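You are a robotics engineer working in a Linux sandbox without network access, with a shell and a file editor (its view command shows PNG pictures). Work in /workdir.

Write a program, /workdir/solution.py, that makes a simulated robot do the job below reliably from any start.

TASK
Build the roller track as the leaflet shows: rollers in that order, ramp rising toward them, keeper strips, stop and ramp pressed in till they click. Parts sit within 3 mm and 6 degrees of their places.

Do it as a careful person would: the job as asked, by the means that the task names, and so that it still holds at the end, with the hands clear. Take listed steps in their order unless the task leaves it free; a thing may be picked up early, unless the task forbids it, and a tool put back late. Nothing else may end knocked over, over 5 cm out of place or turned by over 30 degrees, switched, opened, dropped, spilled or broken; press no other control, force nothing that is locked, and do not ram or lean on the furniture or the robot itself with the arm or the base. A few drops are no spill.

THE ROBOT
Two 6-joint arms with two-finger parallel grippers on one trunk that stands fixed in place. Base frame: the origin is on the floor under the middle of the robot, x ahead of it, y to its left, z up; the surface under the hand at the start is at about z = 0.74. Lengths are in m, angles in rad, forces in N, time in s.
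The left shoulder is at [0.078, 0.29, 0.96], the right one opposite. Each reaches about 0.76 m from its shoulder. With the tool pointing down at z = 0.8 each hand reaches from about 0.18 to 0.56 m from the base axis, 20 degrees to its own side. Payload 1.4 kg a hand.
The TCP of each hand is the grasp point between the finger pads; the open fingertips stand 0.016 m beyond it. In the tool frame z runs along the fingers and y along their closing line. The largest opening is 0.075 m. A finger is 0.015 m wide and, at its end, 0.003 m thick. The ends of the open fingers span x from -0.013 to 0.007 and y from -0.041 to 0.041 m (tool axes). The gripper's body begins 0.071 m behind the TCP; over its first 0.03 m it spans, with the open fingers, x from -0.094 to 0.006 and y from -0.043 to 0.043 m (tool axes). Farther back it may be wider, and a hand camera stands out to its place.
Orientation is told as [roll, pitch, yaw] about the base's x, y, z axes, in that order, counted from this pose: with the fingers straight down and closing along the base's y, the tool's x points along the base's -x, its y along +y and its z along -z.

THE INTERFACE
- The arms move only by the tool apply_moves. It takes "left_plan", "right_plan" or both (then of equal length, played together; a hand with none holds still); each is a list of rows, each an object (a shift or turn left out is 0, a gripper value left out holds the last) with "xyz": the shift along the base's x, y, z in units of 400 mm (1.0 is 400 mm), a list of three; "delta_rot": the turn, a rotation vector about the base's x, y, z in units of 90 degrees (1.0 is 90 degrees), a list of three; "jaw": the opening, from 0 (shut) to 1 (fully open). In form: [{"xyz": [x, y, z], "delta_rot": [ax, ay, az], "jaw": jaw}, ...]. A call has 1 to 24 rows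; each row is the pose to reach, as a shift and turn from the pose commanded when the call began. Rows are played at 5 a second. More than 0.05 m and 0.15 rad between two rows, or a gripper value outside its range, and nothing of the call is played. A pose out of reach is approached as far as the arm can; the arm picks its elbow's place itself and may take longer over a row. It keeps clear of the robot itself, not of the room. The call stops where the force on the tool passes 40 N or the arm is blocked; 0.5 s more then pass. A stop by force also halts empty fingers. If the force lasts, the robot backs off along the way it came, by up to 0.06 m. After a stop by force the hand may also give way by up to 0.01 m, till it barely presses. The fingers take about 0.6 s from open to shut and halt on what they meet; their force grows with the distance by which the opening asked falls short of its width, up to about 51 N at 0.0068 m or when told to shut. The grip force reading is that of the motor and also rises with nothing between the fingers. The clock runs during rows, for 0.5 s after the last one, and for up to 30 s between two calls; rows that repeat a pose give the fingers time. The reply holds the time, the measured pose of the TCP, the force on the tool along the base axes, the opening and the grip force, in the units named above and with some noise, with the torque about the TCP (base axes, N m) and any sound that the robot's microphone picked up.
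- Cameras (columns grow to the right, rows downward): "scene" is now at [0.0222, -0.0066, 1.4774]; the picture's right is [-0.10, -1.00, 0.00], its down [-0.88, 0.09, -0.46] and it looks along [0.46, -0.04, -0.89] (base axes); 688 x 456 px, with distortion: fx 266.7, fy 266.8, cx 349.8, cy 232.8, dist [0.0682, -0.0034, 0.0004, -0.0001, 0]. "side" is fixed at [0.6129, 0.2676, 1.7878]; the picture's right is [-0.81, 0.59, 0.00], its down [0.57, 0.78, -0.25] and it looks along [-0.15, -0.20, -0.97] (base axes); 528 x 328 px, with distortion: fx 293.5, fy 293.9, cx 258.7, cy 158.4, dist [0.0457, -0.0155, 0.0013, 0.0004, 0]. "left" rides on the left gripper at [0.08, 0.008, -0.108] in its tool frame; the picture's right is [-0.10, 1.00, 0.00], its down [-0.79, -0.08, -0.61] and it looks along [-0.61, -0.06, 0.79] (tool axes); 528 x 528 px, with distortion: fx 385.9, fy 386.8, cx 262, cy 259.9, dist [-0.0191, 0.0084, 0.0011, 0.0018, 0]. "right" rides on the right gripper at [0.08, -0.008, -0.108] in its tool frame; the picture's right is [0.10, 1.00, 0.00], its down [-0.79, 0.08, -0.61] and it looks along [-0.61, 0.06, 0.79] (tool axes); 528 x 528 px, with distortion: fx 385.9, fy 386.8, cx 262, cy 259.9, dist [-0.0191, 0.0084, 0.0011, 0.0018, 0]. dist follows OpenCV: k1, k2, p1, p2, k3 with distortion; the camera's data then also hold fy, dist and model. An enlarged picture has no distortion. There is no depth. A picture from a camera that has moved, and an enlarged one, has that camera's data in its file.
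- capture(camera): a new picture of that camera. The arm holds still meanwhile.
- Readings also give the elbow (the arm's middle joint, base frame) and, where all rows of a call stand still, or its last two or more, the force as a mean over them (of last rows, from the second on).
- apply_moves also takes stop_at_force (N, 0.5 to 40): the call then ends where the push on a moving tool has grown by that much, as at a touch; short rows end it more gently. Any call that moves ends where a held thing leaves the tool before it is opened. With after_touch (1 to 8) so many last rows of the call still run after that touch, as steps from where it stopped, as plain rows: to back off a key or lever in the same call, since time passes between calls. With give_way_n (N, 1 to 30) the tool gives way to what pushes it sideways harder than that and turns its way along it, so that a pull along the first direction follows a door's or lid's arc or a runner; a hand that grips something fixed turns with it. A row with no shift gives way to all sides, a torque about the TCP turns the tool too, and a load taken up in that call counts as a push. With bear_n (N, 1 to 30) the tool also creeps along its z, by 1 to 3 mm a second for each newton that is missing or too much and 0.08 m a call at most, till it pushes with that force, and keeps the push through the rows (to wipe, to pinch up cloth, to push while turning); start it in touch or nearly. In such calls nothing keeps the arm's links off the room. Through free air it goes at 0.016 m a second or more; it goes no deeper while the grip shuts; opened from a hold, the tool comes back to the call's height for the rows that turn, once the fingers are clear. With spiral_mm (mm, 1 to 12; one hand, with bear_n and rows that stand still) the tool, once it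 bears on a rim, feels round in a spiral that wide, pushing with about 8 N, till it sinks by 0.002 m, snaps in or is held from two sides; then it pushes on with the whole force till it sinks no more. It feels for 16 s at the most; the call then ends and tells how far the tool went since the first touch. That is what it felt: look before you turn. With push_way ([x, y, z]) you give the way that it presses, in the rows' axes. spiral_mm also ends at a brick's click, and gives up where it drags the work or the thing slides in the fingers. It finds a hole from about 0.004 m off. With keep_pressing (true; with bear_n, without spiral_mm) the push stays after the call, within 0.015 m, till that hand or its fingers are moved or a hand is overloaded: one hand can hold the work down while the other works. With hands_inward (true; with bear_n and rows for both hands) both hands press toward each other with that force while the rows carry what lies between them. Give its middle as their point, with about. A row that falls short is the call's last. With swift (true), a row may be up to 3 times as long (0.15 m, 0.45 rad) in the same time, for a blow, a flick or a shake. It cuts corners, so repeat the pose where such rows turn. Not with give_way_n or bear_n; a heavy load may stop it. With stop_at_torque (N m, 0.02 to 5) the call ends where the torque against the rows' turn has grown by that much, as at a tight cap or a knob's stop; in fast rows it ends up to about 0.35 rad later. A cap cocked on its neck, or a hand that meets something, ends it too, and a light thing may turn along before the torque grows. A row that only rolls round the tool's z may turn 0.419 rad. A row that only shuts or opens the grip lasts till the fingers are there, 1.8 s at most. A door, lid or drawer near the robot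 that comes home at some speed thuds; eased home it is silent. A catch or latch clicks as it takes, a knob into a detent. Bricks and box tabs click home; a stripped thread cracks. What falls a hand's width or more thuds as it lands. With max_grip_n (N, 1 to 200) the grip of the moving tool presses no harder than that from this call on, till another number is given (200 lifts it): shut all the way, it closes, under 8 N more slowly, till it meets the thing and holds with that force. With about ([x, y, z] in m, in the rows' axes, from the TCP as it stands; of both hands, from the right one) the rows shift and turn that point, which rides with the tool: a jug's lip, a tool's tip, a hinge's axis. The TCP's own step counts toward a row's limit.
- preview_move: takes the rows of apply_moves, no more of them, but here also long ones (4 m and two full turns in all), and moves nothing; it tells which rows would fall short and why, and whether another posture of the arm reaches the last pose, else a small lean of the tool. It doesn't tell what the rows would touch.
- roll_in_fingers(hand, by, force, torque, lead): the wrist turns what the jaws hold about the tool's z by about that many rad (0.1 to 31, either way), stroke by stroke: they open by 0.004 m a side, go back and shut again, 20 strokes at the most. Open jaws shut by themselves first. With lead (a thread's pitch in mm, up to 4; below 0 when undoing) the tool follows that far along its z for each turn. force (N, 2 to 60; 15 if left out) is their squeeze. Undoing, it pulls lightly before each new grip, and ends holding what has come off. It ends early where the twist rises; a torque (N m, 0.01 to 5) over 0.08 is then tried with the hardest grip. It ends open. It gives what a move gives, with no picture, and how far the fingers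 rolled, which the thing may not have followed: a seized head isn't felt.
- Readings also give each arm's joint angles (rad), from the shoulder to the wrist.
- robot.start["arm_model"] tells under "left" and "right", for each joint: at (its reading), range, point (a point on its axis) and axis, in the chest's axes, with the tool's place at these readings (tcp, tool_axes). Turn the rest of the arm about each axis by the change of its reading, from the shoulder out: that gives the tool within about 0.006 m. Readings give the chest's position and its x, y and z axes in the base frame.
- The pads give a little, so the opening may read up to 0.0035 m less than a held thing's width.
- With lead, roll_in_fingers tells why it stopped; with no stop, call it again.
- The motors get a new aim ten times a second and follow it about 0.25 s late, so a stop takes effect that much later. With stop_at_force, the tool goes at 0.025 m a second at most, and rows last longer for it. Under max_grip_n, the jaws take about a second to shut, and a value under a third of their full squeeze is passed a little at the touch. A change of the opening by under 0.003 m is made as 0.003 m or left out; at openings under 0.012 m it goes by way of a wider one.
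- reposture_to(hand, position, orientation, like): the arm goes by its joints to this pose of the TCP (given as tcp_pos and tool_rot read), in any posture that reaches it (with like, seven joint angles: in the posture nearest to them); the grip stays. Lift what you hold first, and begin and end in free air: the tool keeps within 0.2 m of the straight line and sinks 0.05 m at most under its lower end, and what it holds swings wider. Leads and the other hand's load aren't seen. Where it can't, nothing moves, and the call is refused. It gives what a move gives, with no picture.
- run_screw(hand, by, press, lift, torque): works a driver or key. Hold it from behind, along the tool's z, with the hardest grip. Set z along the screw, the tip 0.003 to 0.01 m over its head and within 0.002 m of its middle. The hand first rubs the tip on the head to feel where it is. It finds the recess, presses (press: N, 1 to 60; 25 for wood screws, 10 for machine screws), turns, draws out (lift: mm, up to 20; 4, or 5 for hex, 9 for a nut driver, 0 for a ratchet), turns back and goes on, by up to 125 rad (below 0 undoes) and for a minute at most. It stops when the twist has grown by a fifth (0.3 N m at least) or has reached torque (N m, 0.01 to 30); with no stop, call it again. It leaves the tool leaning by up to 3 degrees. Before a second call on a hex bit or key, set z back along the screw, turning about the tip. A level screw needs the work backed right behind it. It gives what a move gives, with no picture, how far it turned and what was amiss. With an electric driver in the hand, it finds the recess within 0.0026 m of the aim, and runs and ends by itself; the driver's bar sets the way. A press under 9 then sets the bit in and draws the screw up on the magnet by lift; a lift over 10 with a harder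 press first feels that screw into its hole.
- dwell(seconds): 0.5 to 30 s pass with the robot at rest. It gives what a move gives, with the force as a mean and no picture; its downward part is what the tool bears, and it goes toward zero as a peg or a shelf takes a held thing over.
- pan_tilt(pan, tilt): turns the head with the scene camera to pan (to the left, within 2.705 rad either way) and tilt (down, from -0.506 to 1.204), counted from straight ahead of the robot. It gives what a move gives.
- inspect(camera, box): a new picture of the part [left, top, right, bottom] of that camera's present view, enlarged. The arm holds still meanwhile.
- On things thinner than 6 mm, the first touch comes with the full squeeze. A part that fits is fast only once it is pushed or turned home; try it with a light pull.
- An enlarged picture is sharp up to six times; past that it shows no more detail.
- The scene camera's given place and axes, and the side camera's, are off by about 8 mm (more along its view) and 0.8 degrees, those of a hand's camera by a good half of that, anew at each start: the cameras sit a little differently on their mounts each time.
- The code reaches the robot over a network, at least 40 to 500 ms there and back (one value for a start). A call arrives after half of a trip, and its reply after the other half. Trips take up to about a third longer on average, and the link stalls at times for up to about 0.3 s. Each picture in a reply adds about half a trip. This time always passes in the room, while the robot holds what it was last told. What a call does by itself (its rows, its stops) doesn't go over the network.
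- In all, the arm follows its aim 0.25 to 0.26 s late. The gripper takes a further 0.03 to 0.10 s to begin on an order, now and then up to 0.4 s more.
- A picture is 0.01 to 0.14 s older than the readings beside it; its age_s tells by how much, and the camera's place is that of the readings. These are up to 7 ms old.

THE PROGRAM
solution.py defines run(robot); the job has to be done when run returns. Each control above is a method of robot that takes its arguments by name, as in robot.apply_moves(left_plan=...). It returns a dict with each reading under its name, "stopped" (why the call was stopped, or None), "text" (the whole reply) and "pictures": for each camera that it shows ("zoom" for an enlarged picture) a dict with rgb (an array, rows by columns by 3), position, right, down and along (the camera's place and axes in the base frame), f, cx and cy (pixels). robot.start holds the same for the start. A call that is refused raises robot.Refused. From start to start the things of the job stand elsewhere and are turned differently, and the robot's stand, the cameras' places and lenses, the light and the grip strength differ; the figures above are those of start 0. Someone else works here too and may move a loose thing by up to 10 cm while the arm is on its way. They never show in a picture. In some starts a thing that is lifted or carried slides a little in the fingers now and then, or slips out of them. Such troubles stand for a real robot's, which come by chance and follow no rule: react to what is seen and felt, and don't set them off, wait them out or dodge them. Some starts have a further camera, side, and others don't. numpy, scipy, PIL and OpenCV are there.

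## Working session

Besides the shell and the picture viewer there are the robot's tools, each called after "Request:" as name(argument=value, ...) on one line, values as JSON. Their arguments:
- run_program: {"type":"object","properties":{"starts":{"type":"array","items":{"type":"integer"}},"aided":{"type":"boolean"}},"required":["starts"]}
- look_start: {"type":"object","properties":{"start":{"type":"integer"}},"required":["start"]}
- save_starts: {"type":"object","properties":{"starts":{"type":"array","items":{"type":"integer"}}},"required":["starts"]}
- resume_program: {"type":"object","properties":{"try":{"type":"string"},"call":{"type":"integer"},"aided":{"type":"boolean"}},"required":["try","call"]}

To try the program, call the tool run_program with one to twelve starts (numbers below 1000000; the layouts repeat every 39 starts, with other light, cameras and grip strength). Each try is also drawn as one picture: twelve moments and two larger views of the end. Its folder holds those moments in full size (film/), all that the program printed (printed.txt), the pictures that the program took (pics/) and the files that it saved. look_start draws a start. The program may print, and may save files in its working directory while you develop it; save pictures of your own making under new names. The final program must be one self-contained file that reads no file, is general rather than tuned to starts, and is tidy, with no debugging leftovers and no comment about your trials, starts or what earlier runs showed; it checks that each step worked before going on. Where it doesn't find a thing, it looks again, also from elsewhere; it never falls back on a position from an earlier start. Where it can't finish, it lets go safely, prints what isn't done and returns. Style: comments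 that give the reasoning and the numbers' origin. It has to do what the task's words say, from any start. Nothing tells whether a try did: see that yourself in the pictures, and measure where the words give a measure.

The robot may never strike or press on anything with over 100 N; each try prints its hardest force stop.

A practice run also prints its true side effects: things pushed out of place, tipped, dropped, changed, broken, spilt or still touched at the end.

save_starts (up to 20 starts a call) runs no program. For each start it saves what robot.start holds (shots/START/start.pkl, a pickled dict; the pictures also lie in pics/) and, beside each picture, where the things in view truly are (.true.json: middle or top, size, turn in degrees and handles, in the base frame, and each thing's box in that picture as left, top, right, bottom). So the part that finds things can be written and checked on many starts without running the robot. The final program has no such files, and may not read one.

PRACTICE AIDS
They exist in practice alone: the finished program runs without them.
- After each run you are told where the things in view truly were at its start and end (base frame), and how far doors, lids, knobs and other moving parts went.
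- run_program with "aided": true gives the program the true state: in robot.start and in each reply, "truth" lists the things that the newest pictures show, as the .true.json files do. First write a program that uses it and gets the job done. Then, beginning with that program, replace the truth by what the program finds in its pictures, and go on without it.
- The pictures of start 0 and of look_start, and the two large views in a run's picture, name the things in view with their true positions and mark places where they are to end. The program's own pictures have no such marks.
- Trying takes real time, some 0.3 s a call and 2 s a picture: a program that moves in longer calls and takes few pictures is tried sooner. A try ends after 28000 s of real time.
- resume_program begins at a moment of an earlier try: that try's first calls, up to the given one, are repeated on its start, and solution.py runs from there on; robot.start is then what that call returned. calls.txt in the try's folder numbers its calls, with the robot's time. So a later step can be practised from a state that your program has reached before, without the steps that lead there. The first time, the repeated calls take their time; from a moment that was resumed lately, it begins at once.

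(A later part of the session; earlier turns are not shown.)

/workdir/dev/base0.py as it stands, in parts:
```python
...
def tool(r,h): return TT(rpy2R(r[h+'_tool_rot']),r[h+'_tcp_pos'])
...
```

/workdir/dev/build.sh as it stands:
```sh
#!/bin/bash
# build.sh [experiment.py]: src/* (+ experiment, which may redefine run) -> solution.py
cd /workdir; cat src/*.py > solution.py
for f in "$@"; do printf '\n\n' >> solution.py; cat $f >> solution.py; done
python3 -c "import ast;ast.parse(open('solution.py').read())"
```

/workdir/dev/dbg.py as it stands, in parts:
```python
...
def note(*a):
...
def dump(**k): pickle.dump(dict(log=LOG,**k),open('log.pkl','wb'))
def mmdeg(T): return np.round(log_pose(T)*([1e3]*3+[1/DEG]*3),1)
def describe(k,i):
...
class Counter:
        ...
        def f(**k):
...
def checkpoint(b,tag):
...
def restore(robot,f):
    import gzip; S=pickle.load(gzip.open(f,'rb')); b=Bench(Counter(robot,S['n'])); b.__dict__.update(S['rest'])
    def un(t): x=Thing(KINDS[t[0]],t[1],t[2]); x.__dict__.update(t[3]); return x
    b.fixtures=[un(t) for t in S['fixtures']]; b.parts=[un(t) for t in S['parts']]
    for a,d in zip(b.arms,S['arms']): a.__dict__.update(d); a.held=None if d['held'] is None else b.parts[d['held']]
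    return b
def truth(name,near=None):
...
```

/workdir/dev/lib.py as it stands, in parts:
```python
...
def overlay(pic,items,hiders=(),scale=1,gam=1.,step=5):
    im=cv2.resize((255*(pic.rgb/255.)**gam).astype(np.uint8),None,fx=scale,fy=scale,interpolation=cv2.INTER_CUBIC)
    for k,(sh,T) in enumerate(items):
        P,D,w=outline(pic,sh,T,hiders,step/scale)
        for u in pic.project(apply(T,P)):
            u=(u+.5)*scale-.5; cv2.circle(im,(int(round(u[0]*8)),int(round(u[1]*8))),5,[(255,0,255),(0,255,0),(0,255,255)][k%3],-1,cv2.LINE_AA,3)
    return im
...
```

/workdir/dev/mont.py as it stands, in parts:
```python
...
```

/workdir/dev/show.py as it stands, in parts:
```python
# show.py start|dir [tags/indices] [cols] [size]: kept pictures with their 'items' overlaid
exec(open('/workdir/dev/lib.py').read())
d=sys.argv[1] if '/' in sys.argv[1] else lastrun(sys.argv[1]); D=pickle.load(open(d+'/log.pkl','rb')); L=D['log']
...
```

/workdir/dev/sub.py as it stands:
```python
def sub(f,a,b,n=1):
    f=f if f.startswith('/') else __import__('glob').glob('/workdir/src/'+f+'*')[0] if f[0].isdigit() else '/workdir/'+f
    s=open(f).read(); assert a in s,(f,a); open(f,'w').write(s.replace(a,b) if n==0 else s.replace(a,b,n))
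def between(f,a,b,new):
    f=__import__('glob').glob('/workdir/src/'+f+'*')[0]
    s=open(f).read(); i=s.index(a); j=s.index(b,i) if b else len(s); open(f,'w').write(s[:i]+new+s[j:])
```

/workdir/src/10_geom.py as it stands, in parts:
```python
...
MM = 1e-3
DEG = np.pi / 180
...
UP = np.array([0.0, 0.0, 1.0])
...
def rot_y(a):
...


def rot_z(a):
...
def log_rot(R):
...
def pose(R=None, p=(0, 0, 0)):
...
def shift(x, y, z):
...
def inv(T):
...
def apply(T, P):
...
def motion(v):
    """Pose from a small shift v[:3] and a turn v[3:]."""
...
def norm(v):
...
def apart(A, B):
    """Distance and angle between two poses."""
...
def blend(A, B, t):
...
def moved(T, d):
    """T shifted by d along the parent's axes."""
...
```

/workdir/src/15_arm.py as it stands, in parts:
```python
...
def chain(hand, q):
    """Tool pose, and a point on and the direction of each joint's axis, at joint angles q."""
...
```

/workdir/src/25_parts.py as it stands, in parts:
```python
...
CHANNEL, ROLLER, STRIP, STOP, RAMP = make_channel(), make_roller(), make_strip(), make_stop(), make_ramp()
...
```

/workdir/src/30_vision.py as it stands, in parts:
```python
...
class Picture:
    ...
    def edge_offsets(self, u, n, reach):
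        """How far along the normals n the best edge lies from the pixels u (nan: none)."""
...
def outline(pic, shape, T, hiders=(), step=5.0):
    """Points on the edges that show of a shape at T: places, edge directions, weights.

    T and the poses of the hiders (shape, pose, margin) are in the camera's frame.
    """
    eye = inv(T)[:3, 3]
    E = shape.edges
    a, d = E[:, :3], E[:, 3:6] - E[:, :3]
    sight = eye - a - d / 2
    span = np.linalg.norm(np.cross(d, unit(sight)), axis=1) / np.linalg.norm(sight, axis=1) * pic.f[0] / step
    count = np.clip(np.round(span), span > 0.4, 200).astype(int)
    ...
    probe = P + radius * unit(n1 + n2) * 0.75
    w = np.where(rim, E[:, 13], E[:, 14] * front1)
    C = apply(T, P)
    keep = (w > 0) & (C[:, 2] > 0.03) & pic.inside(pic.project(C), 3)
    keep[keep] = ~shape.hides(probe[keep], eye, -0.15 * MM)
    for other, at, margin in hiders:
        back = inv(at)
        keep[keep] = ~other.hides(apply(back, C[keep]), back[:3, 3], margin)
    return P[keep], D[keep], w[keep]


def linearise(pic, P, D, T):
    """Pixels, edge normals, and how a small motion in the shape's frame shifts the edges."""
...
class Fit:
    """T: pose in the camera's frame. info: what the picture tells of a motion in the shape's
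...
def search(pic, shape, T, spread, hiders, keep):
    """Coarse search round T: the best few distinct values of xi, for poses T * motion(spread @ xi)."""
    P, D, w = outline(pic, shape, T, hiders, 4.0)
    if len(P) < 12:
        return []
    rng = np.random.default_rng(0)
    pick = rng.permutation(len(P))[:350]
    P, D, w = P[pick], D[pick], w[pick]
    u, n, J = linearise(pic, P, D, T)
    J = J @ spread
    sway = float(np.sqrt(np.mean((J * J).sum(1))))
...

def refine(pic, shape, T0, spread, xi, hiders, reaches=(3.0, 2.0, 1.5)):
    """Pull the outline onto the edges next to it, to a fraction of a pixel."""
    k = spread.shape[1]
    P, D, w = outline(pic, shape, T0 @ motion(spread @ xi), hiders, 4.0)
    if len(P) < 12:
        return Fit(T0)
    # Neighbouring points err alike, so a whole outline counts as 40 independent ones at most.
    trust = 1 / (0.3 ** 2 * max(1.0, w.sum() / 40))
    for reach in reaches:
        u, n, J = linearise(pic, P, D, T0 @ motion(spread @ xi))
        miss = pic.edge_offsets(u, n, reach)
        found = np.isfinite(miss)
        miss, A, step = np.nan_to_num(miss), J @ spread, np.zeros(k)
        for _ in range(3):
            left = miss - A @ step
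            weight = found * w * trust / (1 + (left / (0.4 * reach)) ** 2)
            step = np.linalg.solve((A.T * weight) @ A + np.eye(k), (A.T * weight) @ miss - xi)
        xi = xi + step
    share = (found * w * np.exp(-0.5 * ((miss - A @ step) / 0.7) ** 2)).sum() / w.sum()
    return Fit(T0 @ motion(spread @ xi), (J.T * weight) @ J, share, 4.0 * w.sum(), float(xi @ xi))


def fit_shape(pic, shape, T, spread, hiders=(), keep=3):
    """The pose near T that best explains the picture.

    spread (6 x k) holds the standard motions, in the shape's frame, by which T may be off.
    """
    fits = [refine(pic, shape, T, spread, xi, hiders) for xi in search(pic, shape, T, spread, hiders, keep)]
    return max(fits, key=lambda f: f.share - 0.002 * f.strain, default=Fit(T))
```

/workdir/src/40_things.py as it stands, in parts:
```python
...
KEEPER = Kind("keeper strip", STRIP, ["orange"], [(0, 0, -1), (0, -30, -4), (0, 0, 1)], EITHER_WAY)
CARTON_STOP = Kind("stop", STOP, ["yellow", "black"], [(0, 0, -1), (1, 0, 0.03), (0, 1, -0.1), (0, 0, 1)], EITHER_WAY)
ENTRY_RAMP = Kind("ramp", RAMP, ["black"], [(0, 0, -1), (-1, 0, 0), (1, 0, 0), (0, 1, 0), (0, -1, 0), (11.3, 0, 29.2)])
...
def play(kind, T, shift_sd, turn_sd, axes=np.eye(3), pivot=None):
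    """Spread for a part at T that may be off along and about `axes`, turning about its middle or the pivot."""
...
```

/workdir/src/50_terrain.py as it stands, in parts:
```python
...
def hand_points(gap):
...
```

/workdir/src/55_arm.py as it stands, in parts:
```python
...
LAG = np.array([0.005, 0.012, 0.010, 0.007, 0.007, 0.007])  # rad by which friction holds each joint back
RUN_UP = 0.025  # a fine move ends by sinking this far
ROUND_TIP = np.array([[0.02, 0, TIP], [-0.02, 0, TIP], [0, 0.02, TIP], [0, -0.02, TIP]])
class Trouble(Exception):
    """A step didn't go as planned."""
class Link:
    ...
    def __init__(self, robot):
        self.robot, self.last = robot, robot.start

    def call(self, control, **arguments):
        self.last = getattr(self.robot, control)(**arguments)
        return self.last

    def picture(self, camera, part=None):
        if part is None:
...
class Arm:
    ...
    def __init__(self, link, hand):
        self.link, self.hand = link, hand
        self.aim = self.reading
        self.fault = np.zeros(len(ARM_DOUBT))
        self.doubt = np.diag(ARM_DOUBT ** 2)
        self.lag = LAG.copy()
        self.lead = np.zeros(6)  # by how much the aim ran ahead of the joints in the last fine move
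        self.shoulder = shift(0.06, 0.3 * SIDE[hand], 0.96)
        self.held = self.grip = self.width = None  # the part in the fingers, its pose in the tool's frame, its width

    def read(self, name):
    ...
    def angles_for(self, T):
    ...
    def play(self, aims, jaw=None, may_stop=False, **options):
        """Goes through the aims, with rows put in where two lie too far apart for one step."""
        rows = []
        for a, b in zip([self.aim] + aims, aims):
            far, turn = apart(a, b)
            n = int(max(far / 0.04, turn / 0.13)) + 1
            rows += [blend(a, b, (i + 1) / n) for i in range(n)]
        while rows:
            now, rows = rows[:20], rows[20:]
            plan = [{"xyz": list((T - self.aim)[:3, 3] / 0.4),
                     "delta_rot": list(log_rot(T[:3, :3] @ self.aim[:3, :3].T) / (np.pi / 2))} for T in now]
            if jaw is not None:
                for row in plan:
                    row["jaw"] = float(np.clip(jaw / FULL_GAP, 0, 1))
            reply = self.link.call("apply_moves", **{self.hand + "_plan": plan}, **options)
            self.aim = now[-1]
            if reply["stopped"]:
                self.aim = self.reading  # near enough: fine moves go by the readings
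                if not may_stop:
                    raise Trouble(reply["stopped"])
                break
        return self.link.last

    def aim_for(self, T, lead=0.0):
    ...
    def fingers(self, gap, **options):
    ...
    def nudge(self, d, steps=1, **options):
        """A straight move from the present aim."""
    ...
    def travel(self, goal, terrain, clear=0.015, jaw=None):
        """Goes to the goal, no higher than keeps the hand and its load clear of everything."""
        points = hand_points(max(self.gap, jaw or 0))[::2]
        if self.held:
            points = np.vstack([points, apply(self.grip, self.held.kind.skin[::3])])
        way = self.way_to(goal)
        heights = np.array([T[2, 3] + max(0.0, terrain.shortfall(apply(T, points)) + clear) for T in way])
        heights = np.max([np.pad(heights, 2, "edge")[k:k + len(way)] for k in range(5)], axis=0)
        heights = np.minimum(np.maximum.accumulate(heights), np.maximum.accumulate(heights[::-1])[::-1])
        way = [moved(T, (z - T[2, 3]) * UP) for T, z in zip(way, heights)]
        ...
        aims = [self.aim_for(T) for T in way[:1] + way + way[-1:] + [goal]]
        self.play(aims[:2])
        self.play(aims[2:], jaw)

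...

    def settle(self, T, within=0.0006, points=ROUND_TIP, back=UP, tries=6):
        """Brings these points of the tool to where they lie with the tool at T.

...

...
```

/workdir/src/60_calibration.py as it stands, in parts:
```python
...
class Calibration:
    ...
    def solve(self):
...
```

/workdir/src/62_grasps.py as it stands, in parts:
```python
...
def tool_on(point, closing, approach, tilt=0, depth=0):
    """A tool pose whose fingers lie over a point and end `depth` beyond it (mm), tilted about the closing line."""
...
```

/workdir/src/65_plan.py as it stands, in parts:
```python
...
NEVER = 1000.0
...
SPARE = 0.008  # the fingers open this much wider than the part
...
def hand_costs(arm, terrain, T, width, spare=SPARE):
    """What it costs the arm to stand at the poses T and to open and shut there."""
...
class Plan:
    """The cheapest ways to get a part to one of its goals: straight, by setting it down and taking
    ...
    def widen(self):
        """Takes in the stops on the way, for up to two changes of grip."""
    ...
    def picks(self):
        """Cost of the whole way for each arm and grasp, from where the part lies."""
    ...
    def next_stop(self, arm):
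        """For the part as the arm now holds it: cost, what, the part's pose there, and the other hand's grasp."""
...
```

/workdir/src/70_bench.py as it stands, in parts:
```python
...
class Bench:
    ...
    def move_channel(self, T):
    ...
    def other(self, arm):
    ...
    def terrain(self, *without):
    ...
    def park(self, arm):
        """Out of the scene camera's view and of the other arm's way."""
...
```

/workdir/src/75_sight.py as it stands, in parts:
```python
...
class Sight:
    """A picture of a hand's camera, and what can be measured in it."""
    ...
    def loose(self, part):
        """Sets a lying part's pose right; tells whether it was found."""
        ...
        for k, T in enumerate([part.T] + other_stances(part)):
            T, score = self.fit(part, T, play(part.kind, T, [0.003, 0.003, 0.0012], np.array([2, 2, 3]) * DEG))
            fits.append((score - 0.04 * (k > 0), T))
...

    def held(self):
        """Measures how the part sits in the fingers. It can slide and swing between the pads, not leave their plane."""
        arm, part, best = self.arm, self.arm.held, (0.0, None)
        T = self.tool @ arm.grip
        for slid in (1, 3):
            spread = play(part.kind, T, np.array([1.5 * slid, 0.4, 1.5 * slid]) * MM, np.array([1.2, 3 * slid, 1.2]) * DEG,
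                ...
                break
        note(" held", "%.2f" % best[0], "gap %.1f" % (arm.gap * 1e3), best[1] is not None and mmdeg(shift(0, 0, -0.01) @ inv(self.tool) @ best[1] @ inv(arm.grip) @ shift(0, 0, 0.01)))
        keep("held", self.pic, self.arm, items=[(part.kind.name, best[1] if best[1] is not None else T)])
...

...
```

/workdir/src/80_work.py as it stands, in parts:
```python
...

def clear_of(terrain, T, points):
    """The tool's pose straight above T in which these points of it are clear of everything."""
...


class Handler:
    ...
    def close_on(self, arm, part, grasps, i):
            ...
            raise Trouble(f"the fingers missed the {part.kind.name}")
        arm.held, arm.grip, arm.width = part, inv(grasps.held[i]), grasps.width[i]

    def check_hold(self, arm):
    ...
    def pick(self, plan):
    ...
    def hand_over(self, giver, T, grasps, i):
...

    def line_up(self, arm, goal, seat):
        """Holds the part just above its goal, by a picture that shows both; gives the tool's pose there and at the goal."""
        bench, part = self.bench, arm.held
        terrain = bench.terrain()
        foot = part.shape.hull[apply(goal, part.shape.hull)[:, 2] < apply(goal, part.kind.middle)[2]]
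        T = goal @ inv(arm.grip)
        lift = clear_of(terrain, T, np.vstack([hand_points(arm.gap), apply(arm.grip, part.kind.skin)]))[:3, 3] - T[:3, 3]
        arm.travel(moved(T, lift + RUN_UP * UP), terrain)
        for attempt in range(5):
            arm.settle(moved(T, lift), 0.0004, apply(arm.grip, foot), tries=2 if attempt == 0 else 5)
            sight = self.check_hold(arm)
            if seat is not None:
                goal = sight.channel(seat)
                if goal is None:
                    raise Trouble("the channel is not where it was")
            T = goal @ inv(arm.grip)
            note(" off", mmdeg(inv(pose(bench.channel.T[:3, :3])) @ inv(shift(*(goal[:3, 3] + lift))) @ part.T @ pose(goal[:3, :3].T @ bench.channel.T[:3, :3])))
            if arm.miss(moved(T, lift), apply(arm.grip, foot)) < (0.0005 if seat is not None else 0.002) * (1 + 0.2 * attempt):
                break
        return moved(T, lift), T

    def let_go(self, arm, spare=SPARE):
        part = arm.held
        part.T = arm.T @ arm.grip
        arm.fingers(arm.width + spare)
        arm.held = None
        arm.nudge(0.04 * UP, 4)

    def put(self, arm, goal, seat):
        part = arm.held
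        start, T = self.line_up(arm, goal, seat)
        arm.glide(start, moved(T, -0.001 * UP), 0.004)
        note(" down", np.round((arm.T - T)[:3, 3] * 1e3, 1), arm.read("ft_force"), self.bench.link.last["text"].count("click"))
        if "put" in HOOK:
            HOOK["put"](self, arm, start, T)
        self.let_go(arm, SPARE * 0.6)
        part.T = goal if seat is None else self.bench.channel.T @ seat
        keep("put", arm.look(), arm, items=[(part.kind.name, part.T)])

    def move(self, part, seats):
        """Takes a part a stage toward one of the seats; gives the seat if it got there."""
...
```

Request:
resume_program(try="014_start0", call=391, aided=true)

```text
start 0: the program ran to its end; ended at 1136 s after 107 calls; force stops 0; side effects: none; picture: runs/016_start0/film.png
truly, at the start (base frame, m): track channel middle [0.367, 0.03, 0.756], turned -92.0 degrees; plain roller middle [0.306, 0.335, 0.763], turned 0.0 degrees; brake roller middle [0.372, -0.335, 0.763], turned 0.0 degrees; plain roller middle [0.437, 0.335, 0.763], turned 0.0 degrees; plain roller middle [0.504, 0.335, 0.763], turned 0.0 degrees; brake roller middle [0.503, -0.335, 0.763], turned 0.0 degrees; plain roller middle [0.437, -0.335, 0.763], turned 0.0 degrees; plain roller middle [0.305, -0.335, 0.763], turned 0.0 degrees; entry roller middle [0.371, 0.335, 0.763], turned 0.0 degrees; keeper strip middle [0.635, 0.174, 0.745], turned 91.0 degrees; keeper strip middle [0.486, 0.136, 0.763], turned 73.0 degrees; keeper strip middle [0.49, -0.135, 0.763], turned -90.0 degrees; keeper strip middle [0.603, -0.068, 0.745], turned 101.0 degrees; carton stop middle [0.251, -0.124, 0.751], turned -154.0 degrees; entry ramp middle [0.257, 0.185, 0.755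], turned -75.0 degrees
truly, at the end (base frame, m): track channel middle [0.367, 0.03, 0.756], turned -92.0 degrees; plain roller middle [0.373, 0.212, 0.765], turned -91.0 degrees; brake roller middle [0.371, 0.16, 0.765], turned 88.0 degrees; plain roller middle [0.37, 0.108, 0.765], turned -92.0 degrees; plain roller middle [0.368, 0.056, 0.765], turned -92.0 degrees; brake roller middle [0.366, 0.004, 0.765], turned 88.0 degrees; plain roller middle [0.364, -0.048, 0.765], turned 88.0 degrees; plain roller middle [0.363, -0.1, 0.765], turned 88.0 degrees; entry roller middle [0.361, -0.151, 0.765], turned -92.0 degrees; keeper strip middle [0.635, 0.174, 0.745], turned 91.0 degrees; keeper strip middle [0.486, 0.136, 0.763], turned 73.0 degrees; keeper strip middle [0.49, -0.135, 0.763], turned -90.0 degrees; keeper strip middle [0.603, -0.068, 0.745], turned 101.0 degrees; carton stop middle [0.251, -0.124, 0.751], turned -154.0 degrees; entry ramp middle [0.257, 0.185, 0.755], turned -75.0 degrees; leaflet middle [0.795, 0.235, 0.873], turned -89.0 degrees
time 1135.4 112.50609922409058
```

```bash
cd /workdir; cat $(ls -d runs/*_start0 | tail -1)/notes.txt | cut -c1-260 | tail -60
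```

```text
  settle right 1 [ 0.3 -0.5  0.5] 0.17
right move [ 0.0007  0.0449  0.0481 -0.0925 -0.      0.0007] lead [ 0.0091  0.0111  0.008  -0.0071  0.0122  0.0089]
now read mean [-0.8  0.3  1.3 -0.   0.2 -0.2] sd [0.39 0.2  0.29 0.11 0.09 0.07] q sd [1.1 2.6 3.6 3.1 1.6 1.1] vis sd [0.14 0.11 0.07 0.03 0.04 0.03] [-0.1  0.5 -0.   0.2  0.1 -0. ]
     [0.3 0.3 0.7 0.1 0.1 0.4]
slow read mean [-0.9  0.   0.9  0.1  0.2 -0.1] sd [0.35 0.24 0.3  0.1  0.09 0.07] q sd [1.1 1.2 2.8 3.2 1.4 1.7] vis sd  
     [-0.  -0.2  0.4 -0.3  0.2  0.1]
joint read mean [-0.6  0.1  1.   0.1  0.  -0.1] sd [0.34 0.42 0.32 0.05 0.16 0.09] q sd [1.3 2.2 2.8 2.5 2.5 2. ] vis sd [0.07 0.1  0.09 0.02 0.04 0.04] [-0.2  0.4 -0.   0.2  0.1 -0. ]
     [-0.6  0.2  0.5 -0.   0.7 -0.1]
fast read mean [-0.8  0.1  0.5  0.2  0.1 -0.2] sd [0.32 0.68 0.76 0.07 0.09 0.05] q sd [1.1 2.9 2.8 2.2 1.3 1.6] vis sd  
     [-0.  -0.8  0.2  1.   0.8 -0.7]
dither read mean [ 0.2 -0.4  1.2 -0.1 -0.  -0.1] sd [0.52 0.87 0.74 0.17 0.09 0.13] q sd [1.7 1.5 3.3 2.9 1.  3.4] vis sd [0.31 0.16 0.1  0.02 0.03 0.03] [ 0.4  0.7  0.2  0.2  0.1 -0.1]
     [ 1.4 -0.4 -1.  -0.4 -1.3 -0.7]
  settle left 0 [-0.2  0.1  0.1] 0.19
left move [ 0.001   0.0402  0.0486 -0.0885 -0.      0.001 ] lead [ 0.0043  0.0142  0.0044 -0.0067  0.0087  0.0054]
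now read mean [-0.3 -0.2  0.5  0.1  0.3  0. ] sd [0.39 0.42 0.41 0.16 0.08 0.07] q sd [0.6 3.9 4.4 3.  1.6 1.2] vis sd [0.06 0.18 0.11 0.03 0.03 0.02] [ 1.2  0.1 -0.1  0.3 -0.   0. ]
     [-0.1 -0.2  0.1 -0.1 -1.1  0.2]
slow read mean [-0.5 -0.4  0.6  0.1  0.2 -0. ] sd [0.32 0.53 0.61 0.17 0.07 0.15] q sd [0.5 2.7 4.3 3.8 1.8 2.3] vis sd  
     [-0.2 -1.3 -0.1  0.2 -1.  -0.2]
joint read mean [-0.  -0.5  0.5  0.1  0.1  0.1] sd [0.3  0.42 0.47 0.1  0.04 0.13] q sd [0.9 2.1 2.1 1.5 1.1 1.9] vis sd [0.14 0.03 0.07 0.04 0.04 0.03] [ 1.3  0.1 -0.2  0.3 -0.   0. ]
     [ 0.3 -0.6 -0.9 -0.4 -0.4 -1. ]
fast read mean [-0.4  0.1 -0.3 -0.1  0.1 -0.1] sd [0.36 0.41 0.52 0.08 0.15 0.16] q sd [1.4 1.5 2.4 2.  2.6 2.2] vis sd  
     [-0.7  0.4  0.3 -0.2  0.1  0.5]
dither read mean [ 0.2 -0.8  0.7  0.2  0.2 -0.1] sd [0.41 0.37 0.32 0.07 0.07 0.12] q sd [1.2 1.6 1.8 0.9 1.4 2.1] vis sd [0.32 0.24 0.09 0.04 0.03 0.06] [ 0.2  0.4  0.1  0.3 -0.1  0.2]
     [-1.2 -0.4 -0.5 -1.1 -0.5 -1.3]
```

```bash
cd /workdir
python3 - <<'E'
exec(open('dev/sub.py').read())
# edge-bias nuisance
sub('30','''places, edge directions, weights.
''','''places, edge directions, weights, outward directions.
''')
sub('30',"    return P[keep], D[keep], w[keep]\n","    return P[keep], D[keep], w[keep], (out * rim[:, None])[keep]\n")
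sub('30',"    P, D, w = outline(pic, shape, T, hiders, 4.0)","    P, D, w, _ = outline(pic, shape, T, hiders, 4.0)")
between('30',"def refine(","def fit_shape(",'''def refine(pic, shape, T0, spread, xi, hiders, reaches=(3.0, 2.0, 1.5)):
    """Pull the outline onto the edges next to it, to a fraction of a pixel."""
    P, D, w, out = outline(pic, shape, T0 @ motion(spread @ xi), hiders, 4.0)
    if len(P) < 12:
        return Fit(T0)
    # Neighbouring points err alike, so a whole outline counts as 40 independent ones at most.
    trust = 1 / (0.3 ** 2 * max(1.0, w.sum() / 40))
    # Blur makes a thing look a little fatter or thinner; that must not be taken for distance.
    x = np.r_[xi, 0]
    for reach in reaches:
        u, n, J = linearise(pic, P, D, T0 @ motion(spread @ x[:-1]))
        A = np.c_[J @ spread, 0.3 * np.sign((J[:, :3] * out).sum(1))]
        miss = pic.edge_offsets(u, n, reach) - A[:, -1] * x[-1]
        found = np.isfinite(miss)
        miss, step = np.nan_to_num(miss), np.zeros(len(x))
        for _ in range(3):
            weight = found * w * trust / (1 + ((miss - A @ step) / (0.4 * reach)) ** 2)
            step = np.linalg.solve((A.T * weight) @ A + np.eye(len(x)), (A.T * weight) @ miss - x)
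        x = x + step
    share = (found * w * np.exp(-0.5 * ((miss - A @ step) / 0.7) ** 2)).sum() / w.sum()
    fat = (J.T * weight) @ A[:, -1]
    info = (J.T * weight) @ J - np.outer(fat, fat) / (1 + weight @ A[:, -1] ** 2)
    return Fit(T0 @ motion(spread @ x[:-1]), info, share, 4.0 * w.sum(), float(x @ x))


''')
sub('dev/lib.py',"P,D,w=outline","P,D,w,_=outline")
between('55',"    def settle(",None,'''    def approach(self, T, back=UP, run=RUN_UP):
        """Friction and play leave each joint on the side it came from. So every joint comes from
        a set side, and the last stretch is straight, against `back`."""
        q, before = self.angles_for(T), self.angles_for(moved(T, run * back))
        self.side = np.where(q - before < -0.002, -1, 1)
        swing = before - self.side * np.maximum(4 * LAG - np.abs(q - before), 0)
        way = [before, swing, swing, (swing + before) / 2, before]
        way += [self.angles_for(moved(T, d * back)) for d in np.linspace(run, 0, int(run / 0.006) + 1)[1:]] + [q]
        self.play([chain(self.hand, a + self.side * self.lag)[0] for a in way])

    def learn(self, T):
        """Takes in what the last approach missed. The arm lands 0.4 mm off by chance, so the misses are averaged."""
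        if self.adrift:
            self.aim, self.adrift = chain(self.hand, self.q + self.side * self.lag)[0], False
        else:
            self.runs += 1
            self.lag = self.lag + self.side * (self.angles_for(T) - self.q) / min(self.runs + 0.4, 4)

    def settle(self, T, within=0.001, points=ROUND_TIP, back=UP, tries=5):
        """Brings these points of the tool to where they lie with the tool at T."""
        for attempt in range(tries):
            self.approach(T, back)
            done = self.miss(T, points, back) < within * (1 + 0.15 * attempt) and not self.adrift
            self.learn(T)
            if done:
                break
        note("  settle", self.hand, attempt, np.round((T - self.T)[:3, 3] * 1e3, 1), "%.2f" % (apart(T, self.T)[1] / DEG))

    def glide(self, start, end, step=0.006, **options):
        """Goes on in a straight line from the pose that the arm has approached."""
        n = int(apart(start, end)[0] / step) + 1
        way = [blend(start, end, min(i / n, 1)) for i in range(1, n + 2)]
        return self.play([self.aim_for(T, self.side * self.lag) for T in way], **options)
''')
sub('55','''        self.lag = LAG.copy()
        self.lead = np.zeros(6)  # by how much the aim ran ahead of the joints in the last fine move
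''','''        self.lag, self.side, self.runs = LAG.copy(), np.ones(6), 0  # of the approaches at the present place
        self.adrift = False  # a stop has reset the aim, to a pose that is only roughly known
''')
sub('55',"self.aim = self.reading  # near enough: fine moves go by the readings","self.aim, self.adrift = self.reading, True")
sub('55',"        self.play(aims[:2])\n","        self.lag, self.runs = np.clip(0.5 * (self.lag + LAG), 0, 2 * LAG), 0\n        self.play(aims[:2])\n")
sub('55',"        self.robot, self.last = robot, robot.start\n","        self.robot, self.last = robot, robot.start\n        self.snaps = 0\n")
sub('55',"        return self.last\n\n    def picture","        self.snaps += any(\"heard\" in line and (\"snap\" in line or \"click\" in line) for line in self.last[\"text\"].splitlines())\n        return self.last\n\n    def picture")
sub('55',"self.held = self.grip = self.width = None  # the part in the fingers, its pose in the tool's frame, its width","self.held = self.width = None  # the part in the fingers, and its width there\n        self.grip = self.meant = None  # its pose in the tool's frame: as last seen, and as it was meant")
sub('80',"        arm.held, arm.grip, arm.width = part, inv(grasps.held[i]), grasps.width[i]\n","        arm.held, arm.width = part, grasps.width[i]\n        arm.grip = arm.meant = inv(grasps.held[i])\n")
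between('75',"        T = self.tool @ arm.grip\n","        note(\" held\"",'''        slid = arm.grip @ inv(arm.meant)
        flat = pose(rot_y(log_rot(slid[:3, :3])[1]), slid[:3, 3] * [1, 0, 1]) @ arm.meant
        for k, (grip, shifts, turns) in enumerate(((flat, [1.5, 0.15, 1], [0.2, 2, 0.2]), (flat, [5, 0.2, 4], [0.3, 10, 0.3]),
                                                   (arm.grip, [4, 2, 4], [10, 8, 8]))):
            T = self.tool @ grip
            seen, score = self.fit(part, T, play(part.kind, T, np.multiply(shifts, MM), np.multiply(turns, DEG),
                                                 self.tool[:3, :3], apply(self.tool, [0, 0, 0.01])))
            best = max(best, (score - 0.04 * k, seen), key=lambda f: f[0])
            if best[0] > 0.6:
                break
''')
sub('75',"[0.003, 0.003, 0.0012]","[0.003, 0.003, 0.0009]")
between('80',"    def line_up(",None,'''    def line_up(self, arm, goal, seat):
        """Holds the part just above its goal and gives that goal as a picture shows it, with the part."""
        for _ in range(3):
            T = goal @ inv(arm.grip)
            points = np.vstack([hand_points(arm.gap), apply(arm.grip, arm.held.kind.skin)])
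            above = clear_of(self.bench.terrain(), T, points)
            if apart(arm.T, above)[0] > 0.05:
                arm.travel(moved(above, RUN_UP * UP), self.bench.terrain())
            arm.settle(above, tries=2)
            sight = self.check_hold(arm)
            if seat is not None:
                goal = sight.channel(seat)
                if goal is None:
                    raise Trouble("the channel is not where it was")
            far, turn = apart(T, goal @ inv(arm.grip))
            if far < 0.003 and turn < 2 * DEG:
                break
        return goal, (above - T)[2, 3]

    def let_go(self, arm, spare=SPARE):
        part = arm.held
        part.T = arm.T @ arm.grip
        arm.fingers(arm.width + spare)
        arm.held = None
        arm.nudge(0.04 * UP, 6)

    def sink(self, arm, T, rim, lift):
        """Lowers the part to T in short stages; gives how far above T it got stuck (0: it didn't)."""
        levels = list(np.arange(rim - 0.006, 0.002, -0.007)) + [0.0, -0.005]
        arm.approach(moved(T, levels[0] * UP), run=lift + 0.012 - levels[0])
        for level, lower in zip(levels, levels[1:] + [None]):
            high = (arm.T - T)[2, 3]
            note("   sink %.0f" % (level * 1e3), np.round((arm.T - T)[:3, 3] * 1e3, 1), arm.read("ft_force"))
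            if high < 0.0025:
                return 0.0
            # Friction alone leaves the hand up to 7 mm short of its aim.
            if high - level > 0.009 or lower is None:
                return high
            arm.glide(moved(T, level * UP), moved(T, lower * UP), 0.004)

    def insert(self, arm, seat):
        """Puts the part into its seat. The fits leave 0.4 mm a side, and the hand lands that far off by
        chance; so a part that comes down on a rim is lifted and brought again, a little beside."""
        part, fit = arm.held, FITS[arm.held.shape]
        outward = np.array([0, np.sign(seat[1, 3]), 0]) * fit.outward
        for attempt, beside in enumerate(SEARCH):
            aim = moved(seat, outward + np.multiply(beside, fit.search) + fit.drop * UP)
            if attempt % 3 == 0:
                goal, lift = self.line_up(arm, self.bench.channel.T @ aim, aim)
                channel = goal @ inv(aim)
            T = channel @ aim @ inv(arm.grip)
            stuck = self.sink(arm, T, fit.rim - fit.drop, lift)
            if not stuck:
                break
            arm.learn(moved(T, stuck * UP))
            arm.glide(moved(T, (stuck - 0.009) * UP), moved(T, lift * UP))
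        else:
            raise Trouble(f"the {part.kind.name} doesn't go in")
        note("inserted", attempt)
        self.let_go(arm, SPARE * 0.6)
        part.T = self.bench.channel.T @ (shift(*seat[:3, 3]) if part.kind.round else seat)
        arm.fingers(max(arm.gap, 0.04))
        if not Sight(self.bench, arm).loose(part):
            raise Trouble(f"the {part.kind.name} is not in its seat")
        note("seated off", mmdeg(inv(self.bench.channel.T @ (shift(*seat[:3, 3]) if part.kind.round else seat)) @ part.T))

    def set_down(self, arm, goal):
        goal, lift = self.line_up(arm, goal, None)
        self.sink(arm, goal @ inv(arm.grip), 0.006, lift)
        self.let_go(arm)

    def press(self, part):
        """Presses a part home with the shut fingertips; tells whether it snapped."""
        bench, fit = self.bench, FITS[part.shape]
        tools = np.array([part.T @ pose(rot_z(yaw)) @ tool_on(fit.top * UP, Y, -UP) for yaw in np.arange(4) * np.pi / 2])
        costs = np.array([hand_costs(arm, bench.terrain(part), tools, np.zeros(len(tools)), 0) for arm in self.arms])
        k, i = np.unravel_index(costs.argmin(), costs.shape)
        arm, T = self.arms[k], tools[i]
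        note("press", part.kind.name, arm.hand, np.round(costs, 1))
        bench.park(bench.other(arm))
        above = moved(T, 0.012 * UP)
        arm.travel(moved(above, RUN_UP * UP), bench.terrain(), jaw=0.0)
        arm.settle(above)
        snaps, depth, at = bench.link.snaps, 0.01, above
        while bench.link.snaps == snaps and depth < 0.12:
            at, was = moved(T, -depth * UP), at
            arm.glide(was, at, 0.005)
            force = norm(arm.read("ft_force"))
            note("   press %.0f" % (depth * 1e3), np.round((arm.T - T)[:3, 3] * 1e3, 1), arm.read("ft_force"))
            if force > 33:
                break
            depth += np.clip((34 - force) * depth / max(force, 5) / 2, 0.003, 0.012)
        arm.glide(at, moved(above, 0.02 * UP), 0.004)
        return bench.link.snaps > snaps

    def move(self, part, seats):
        """Takes a part a stage toward one of the seats."""
        bench, fit = self.bench, FITS[part.shape]
        seats = [seat @ twin for seat in seats for twin in part.kind.twins]
        plan = Plan(bench, part, [bench.channel.T @ moved(seat, fit.drop * UP) for seat in seats])
        if plan.picks().min() > 6:
            plan.widen()
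        arm = self.pick(plan)
        while True:
            cost, what, T, i = plan.next_stop(arm)
            if cost >= NEVER and not plan.wide:
                plan.widen()
                continue
            note("next", what, "cost %.1f" % cost, np.round(T[:3, 3], 3), describe(part.kind, i) if i is not None else "")
            if cost >= NEVER:
                raise Trouble(f"no way on for the {part.kind.name}")
            if what != "air":
                break
            arm = self.hand_over(arm, T, plan.grasps, i)
        if what == "goal":
            seat = moved(inv(bench.channel.T) @ T, -fit.drop * UP)
            self.insert(arm, seat)
            part.seat = shift(*seat[:3, 3]) if part.kind.round else seat
            bench.move_channel(bench.channel.T)
        elif part.kind.round:
            self.insert(arm, inv(bench.channel.T) @ T)
        else:
            self.set_down(arm, T)
''')
sub('80','''def clear_of(''','''class Fitting:
    """How a part goes into its seat (mm). rim: the height over the seat at which it can first catch;
    drop: where it is let go; outward: its aim's shift off the channel's middle; top: where it is pressed."""

    def __init__(self, rim, drop, search, outward=0.0, top=None):
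        self.rim, self.drop, self.outward, self.top = rim * MM, drop * MM, outward * MM, top
        self.search = np.array([*search, 0]) * MM


FITS = {ROLLER: Fitting(14, 0, (1, 0.5)), STRIP: Fitting(29, 3, (1, 0.5), 0.9, 39),
        STOP: Fitting(29, 4, (0.7, 0.4), top=71), RAMP: Fitting(29, 10, (0.7, 0.4), top=37)}
SEARCH = [(0, 0, 0)] * 4 + [(x, y, 0) for x, y in ((0, 1), (0, -1), (1, 0), (-1, 0), (1, 1), (-1, -1), (0, 2), (0, -2))]


def clear_of(''')
sub('dev/dbg.py',"a.__dict__.update(d); ","a.__dict__.update(d); a.lag=LAG.copy(); ")
E
cat > dev/x_5.py <<'E'
def run(robot):
    b=restore(robot,'/workdir/runs/014_start0/cp_rollers.pkl'); t0=time.time()
    try:
        h=Handler(b)
        seats=[shift(x*MM,y*MM,3*MM) for x in(-103,103) for y in(-28,28)]
        for n,p in enumerate(sorted([p for p in b.parts if p.kind is KEEPER],key=lambda p:-p.T[2,2])):
            while p.seat is None: h.move(p,[S for S in seats if all(u.seat is None or norm((u.seat-S)[:3,3])>.01 for u in b.parts)])
            note('TRUTH',truth('strip',p.middle),truth('channel'),np.round(p.middle,4))
            note('SNAP',h.press(p),truth('strip',p.middle),truth('channel'))
            if n%2: checkpoint(b,'strips%d'%(n+1))
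        for kind,S in((ENTRY_RAMP,shift(.222,0,.003)),(CARTON_STOP,shift(-.225,0,.003))):
            p=[p for p in b.parts if p.kind is kind][0]
            while p.seat is None: h.move(p,[S])
            note('TRUTH',truth(kind.name,p.middle),truth('channel'),np.round(p.middle,4))
            note('SNAP',h.press(p),truth(kind.name,p.middle),truth('channel'))
        for a in b.arms: b.park(a)
    except Exception: note(traceback.format_exc()); print('failed')
    finally: print('time',b.link.last['time_s'],time.time()-t0); dump()
E
dev/build.sh dev/dbg.py dev/x_5.py
```

```text
(no output)
```

Request:
resume_program(try="014_start0", call=391, aided=true)

```text
start 0: the program ran to its end; ended at 1063 s after 100 calls; force stops 0; side effects: rt keeper3 is still touched; picture: runs/017_start0/film.png
truly, at the start (base frame, m): track channel middle [0.367, 0.03, 0.756], turned -92.0 degrees; plain roller middle [0.306, 0.335, 0.763], turned 0.0 degrees; brake roller middle [0.372, -0.335, 0.763], turned 0.0 degrees; plain roller middle [0.437, 0.335, 0.763], turned 0.0 degrees; plain roller middle [0.504, 0.335, 0.763], turned 0.0 degrees; brake roller middle [0.503, -0.335, 0.763], turned 0.0 degrees; plain roller middle [0.437, -0.335, 0.763], turned 0.0 degrees; plain roller middle [0.305, -0.335, 0.763], turned 0.0 degrees; entry roller middle [0.371, 0.335, 0.763], turned 0.0 degrees; keeper strip middle [0.635, 0.174, 0.745], turned 91.0 degrees; keeper strip middle [0.486, 0.136, 0.763], turned 73.0 degrees; keeper strip middle [0.49, -0.135, 0.763], turned -90.0 degrees; keeper strip middle [0.603, -0.068, 0.745], turned 101.0 degrees; carton stop middle [0.251, -0.124, 0.751], turned -154.0 degrees; entry ramp middle [0.257,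 0.185, 0.755], turned -75.0 degrees
truly, at the end (base frame, m): track channel middle [0.367, 0.03, 0.756], turned -92.0 degrees; plain roller middle [0.373, 0.212, 0.765], turned -92.0 degrees; brake roller middle [0.371, 0.16, 0.765], turned 88.0 degrees; plain roller middle [0.37, 0.108, 0.765], turned -92.0 degrees; plain roller middle [0.368, 0.056, 0.765], turned -92.0 degrees; brake roller middle [0.366, 0.004, 0.765], turned 88.0 degrees; plain roller middle [0.364, -0.047, 0.765], turned 88.0 degrees; plain roller middle [0.363, -0.099, 0.765], turned 88.0 degrees; entry roller middle [0.36, -0.151, 0.765], turned -92.0 degrees; keeper strip middle [0.635, 0.174, 0.745], turned 91.0 degrees; keeper strip middle [0.486, 0.136, 0.763], turned 73.0 degrees; keeper strip middle [0.329, -0.075, 0.791], turned -92.0 degrees; keeper strip middle [0.603, -0.068, 0.745], turned 101.0 degrees; carton stop middle [0.251, -0.124, 0.751], turned -154.0 degrees; entry ramp middle [0.257, 0.185, 0.755], turned -75.0 degrees
failed
time 1062.9 124.93147325515747
```

```bash
cd /workdir; cat $(ls -d runs/*_start0 | tail -1)/notes.txt | grep -v "^   #\|settle" | cut -c1-200 | tail -150
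```

```text
pick keeper strip right cost 0.8 w13 tip[ 0  0 31] dir[ 0.17  0.   -0.98] lean0
 loose keeper strip [0.82 0.41] [-0.3  2.7 -0. ] [-0.5 -0.8  0.8]
 down [ 0.5  0.4 -0.4]
 gap 12.2 of 13.2 force 52
 held 0.75 gap 12.2 [-0.5 -0.2 -1.2 -0.1  0.1  0.1]
next goal cost 0.7 [ 0.339 -0.066  0.746] 
 held 0.71 gap 12.2 [ 0.   0.2  0.1 -0.  -0.1  0.1]
 channel 0.85 [-0.2  0.1  0.2  0.2  0.3  0. ]
   sink 20 [-0.6  0.2 19.2] [ 0.8 -0.9  0.7]
   sink 13 [-0.5  0.3 12.3] [ 0.1 -0.6  0.2]
   sink 6 [-0.2  0.3  6.9] [ 1.5 -0.5  2.5]
   sink 0 [-0.1 -0.1  5.1] [-0.5 -1.1  4.5]
   sink -5 [-0.1 -0.8  2.7] [-0.3 -2.2  6.3]
   sink 20 [-0.4 -0.6 19.3] [ 2.   1.  -0.2]
   sink 13 [-0.6 -0.7 12.7] [1.  0.2 0.4]
   sink 6 [-0.1  0.2  6.1] [ 0.  -0.9  0.4]
   sink 0 [0.4 0.2 3.5] [ 0.4 -1.6  3.9]
   sink -5 [0.4 0.2 3.1] [-0.5 -2.3  6.7]
   sink 20 [-0.4 -0.5 19.2] [ 0.   0.1 -0.3]
   sink 13 [-0.5 -0.  12.7] [ 0.2 -0.4  1. ]
   sink 6 [0.  0.4 6.6] [-0.3 -0.1  0.3]
   sink 0 [0.2 0.4 3.1] [-0.2 -1.2  5. ]
   sink -5 [0.2 0.4 2.9] [-0.5 -0.4  8. ]
 held 0.72 gap 11.9 [ 0.2 -0.   0.4 -0.  -2.9 -0. ]
 channel 0.84 [ 0.4 -0.   0.1  0.2 -0.  -0.1]
 held 0.70 gap 11.9 [ 0.4  0.  -0.3 -0.1 -0.  -0. ]
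 channel 0.81 [-0.4 -0.   0.3  0.1  0.2  0.1]
   sink 20 [-0.7  0.5 20.2] [0.  0.1 0.3]
   sink 13 [ 0.   1.1 12.5] [0.6 0.4 0.3]
   sink 6 [-0.5  0.7  8. ] [ 0.2 -1.1  2.5]
   sink 0 [-0.4  0.4  6.8] [-0.3 -0.8  6.8]
   sink -5 [ 0.1 -0.8  2.7] [-1.3 -1.8  6.2]
   sink 20 [-0.5  0.5 19.9] [-0.8 -0.2  1. ]
   sink 13 [-0.4  0.3 12.6] [-0.2 -0.1  0.4]
   sink 6 [0.1 0.6 6.1] [-0.9 -0.5  0.3]
   sink 0 [-0.2  1.   3.8] [ 0.  -0.2  2. ]
   sink -5 [-0.1  1.   3. ] [-0.3 -0.1  7.9]
   sink 20 [ 0.4  0.7 20.7] [1.  0.3 0.2]
   sink 13 [-0.4  0.8 12.7] [0.5 0.  0.4]
   sink 6 [0.7 0.9 6.7] [ 0.5 -0.9  1.1]
   sink 0 [0.7 0.3 3.1] [ 0.3 -1.9  3.2]
   sink -5 [0.7 0.3 2.7] [-1.5 -1.2  7.7]
 held 0.75 gap 11.9 [-0.1 -0.1 -0.4  0.  -3.1 -0. ]
 channel 0.82 [-0.  -0.2  0.1  0.2  0.  -0.2]
 held 0.72 gap 11.9 [-0.1 -0.  -0.4  0.  -0.2  0. ]
 channel 0.82 [0.2 0.1 0.1 0.3 0.  0. ]
   sink 20 [ 0.5  0.8 19.8] [ 0.6 -0.7  0.2]
   sink 13 [-0.1  0.3 13.1] [ 0.7  0.5 -0.3]
   sink 6 [0.2 0.5 8.2] [ 0.5 -1.   2.8]
   sink 0 [0.5 0.2 7. ] [ 0.4 -1.8  4. ]
   sink -5 [ 0.2 -1.1  2.9] [0.2 0.2 4.3]
   sink 20 [ 0.5  0.7 20.1] [ 0.3 -1.1  0. ]
   sink 13 [-0.2  0.4 12.7] [0.4 0.6 0.9]
   sink 6 [0.2 0.9 6.9] [0.5 0.7 0.3]
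   sink 0 [0.4 1.  4.7] [ 0.4 -1.6  2.8]
   sink -5 [0.4 1.1 4.2] [-0.2 -1.1  6.7]
   sink 20 [-0.   0.6 21.2] [ 0.2 -0.7  0.3]
   sink 13 [-0.   0.5 13.5] [ 0.1  0.2 -0.4]
   sink 6 [0.2 0.7 6.5] [ 0.1 -0.1 -0.3]
   sink 0 [0.5 0.8 4.5] [ 0.3 -0.9  3.9]
   sink -5 [0.4 0.8 4.1] [-1.4  0.3  6.6]
 held 0.74 gap 11.9 [ 0.  -0.   0.1 -0.  -3.4 -0. ]
 channel 0.83 [-0.1 -0.1  0.   0.1 -0.  -0.1]
 held 0.73 gap 11.9 [-0.  -0.1 -0.3  0.  -1.1  0.2]
 channel 0.78 [0.  0.4 0.1 0.2 0.2 0.1]
   sink 20 [ 0.4  0.1 20.7] [ 0.  -0.4  0.6]
   sink 13 [ 0.   0.1 13.9] [-0.5  0.   0.1]
   sink 6 [ 0.1  0.4 10.7] [ 0.7 -2.   2.7]
   sink 0 [ 0.1 -0.8  8.1] [-0.1 -0.9  4.9]
   sink -5 [ 0.3 -2.2  3.7] [-0.1 -0.9  4.8]
   sink 20 [-0.6  0.6 20.7] [ 0.9 -0.1  0.5]
   sink 13 [-0.5  1.  14.3] [ 1.3 -1.1  0.8]
   sink 6 [-0.7  0.7  7.1] [0.3 0.1 0.4]
   sink 0 [-0.5  0.9  5.5] [0.1 0.2 2.7]
   sink -5 [-0.3  0.8  4.5] [-0.7  0.1  7.3]
   sink 20 [-0.   1.3 21.1] [0.5 0.8 0.9]
   sink 13 [ 0.3  1.3 14.1] [ 0.4 -0.1  1.1]
   sink 6 [0.8 1.3 6.9] [ 0.9 -0.2  0.3]
   sink 0 [1.2 1.2 4.7] [ 0.8 -1.   4.9]
   sink -5 [1.2 1.3 4.5] [-0.8  0.1  7.1]
Traceback (most recent call last):
  File "solution.py", line 2163, in run
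    while p.seat is None: h.move(p,[S for S in seats if all(u.seat is None or norm((u.seat-S)[:3,3])>.01 for u in b.parts)])
                          ~~~~~~^^^^^^^^^^^^^^^^^^^^^^^^^^^^^^^^^^^^^^^^^^^^^^^^^^^^^^^^^^^^^^^^^^^^^^^^^^^^^^^^^^^^^^^^^^^^
  File "solution.py", line 2106, in move
    self.insert(arm, seat)
    ~~~~~~~~~~~^^^^^^^^^^^
  File "solution.py", line 2047, in insert
    raise Trouble(f"the {part.kind.name} doesn't go in")
<run_path>.Trouble: the keeper strip doesn't go in
```

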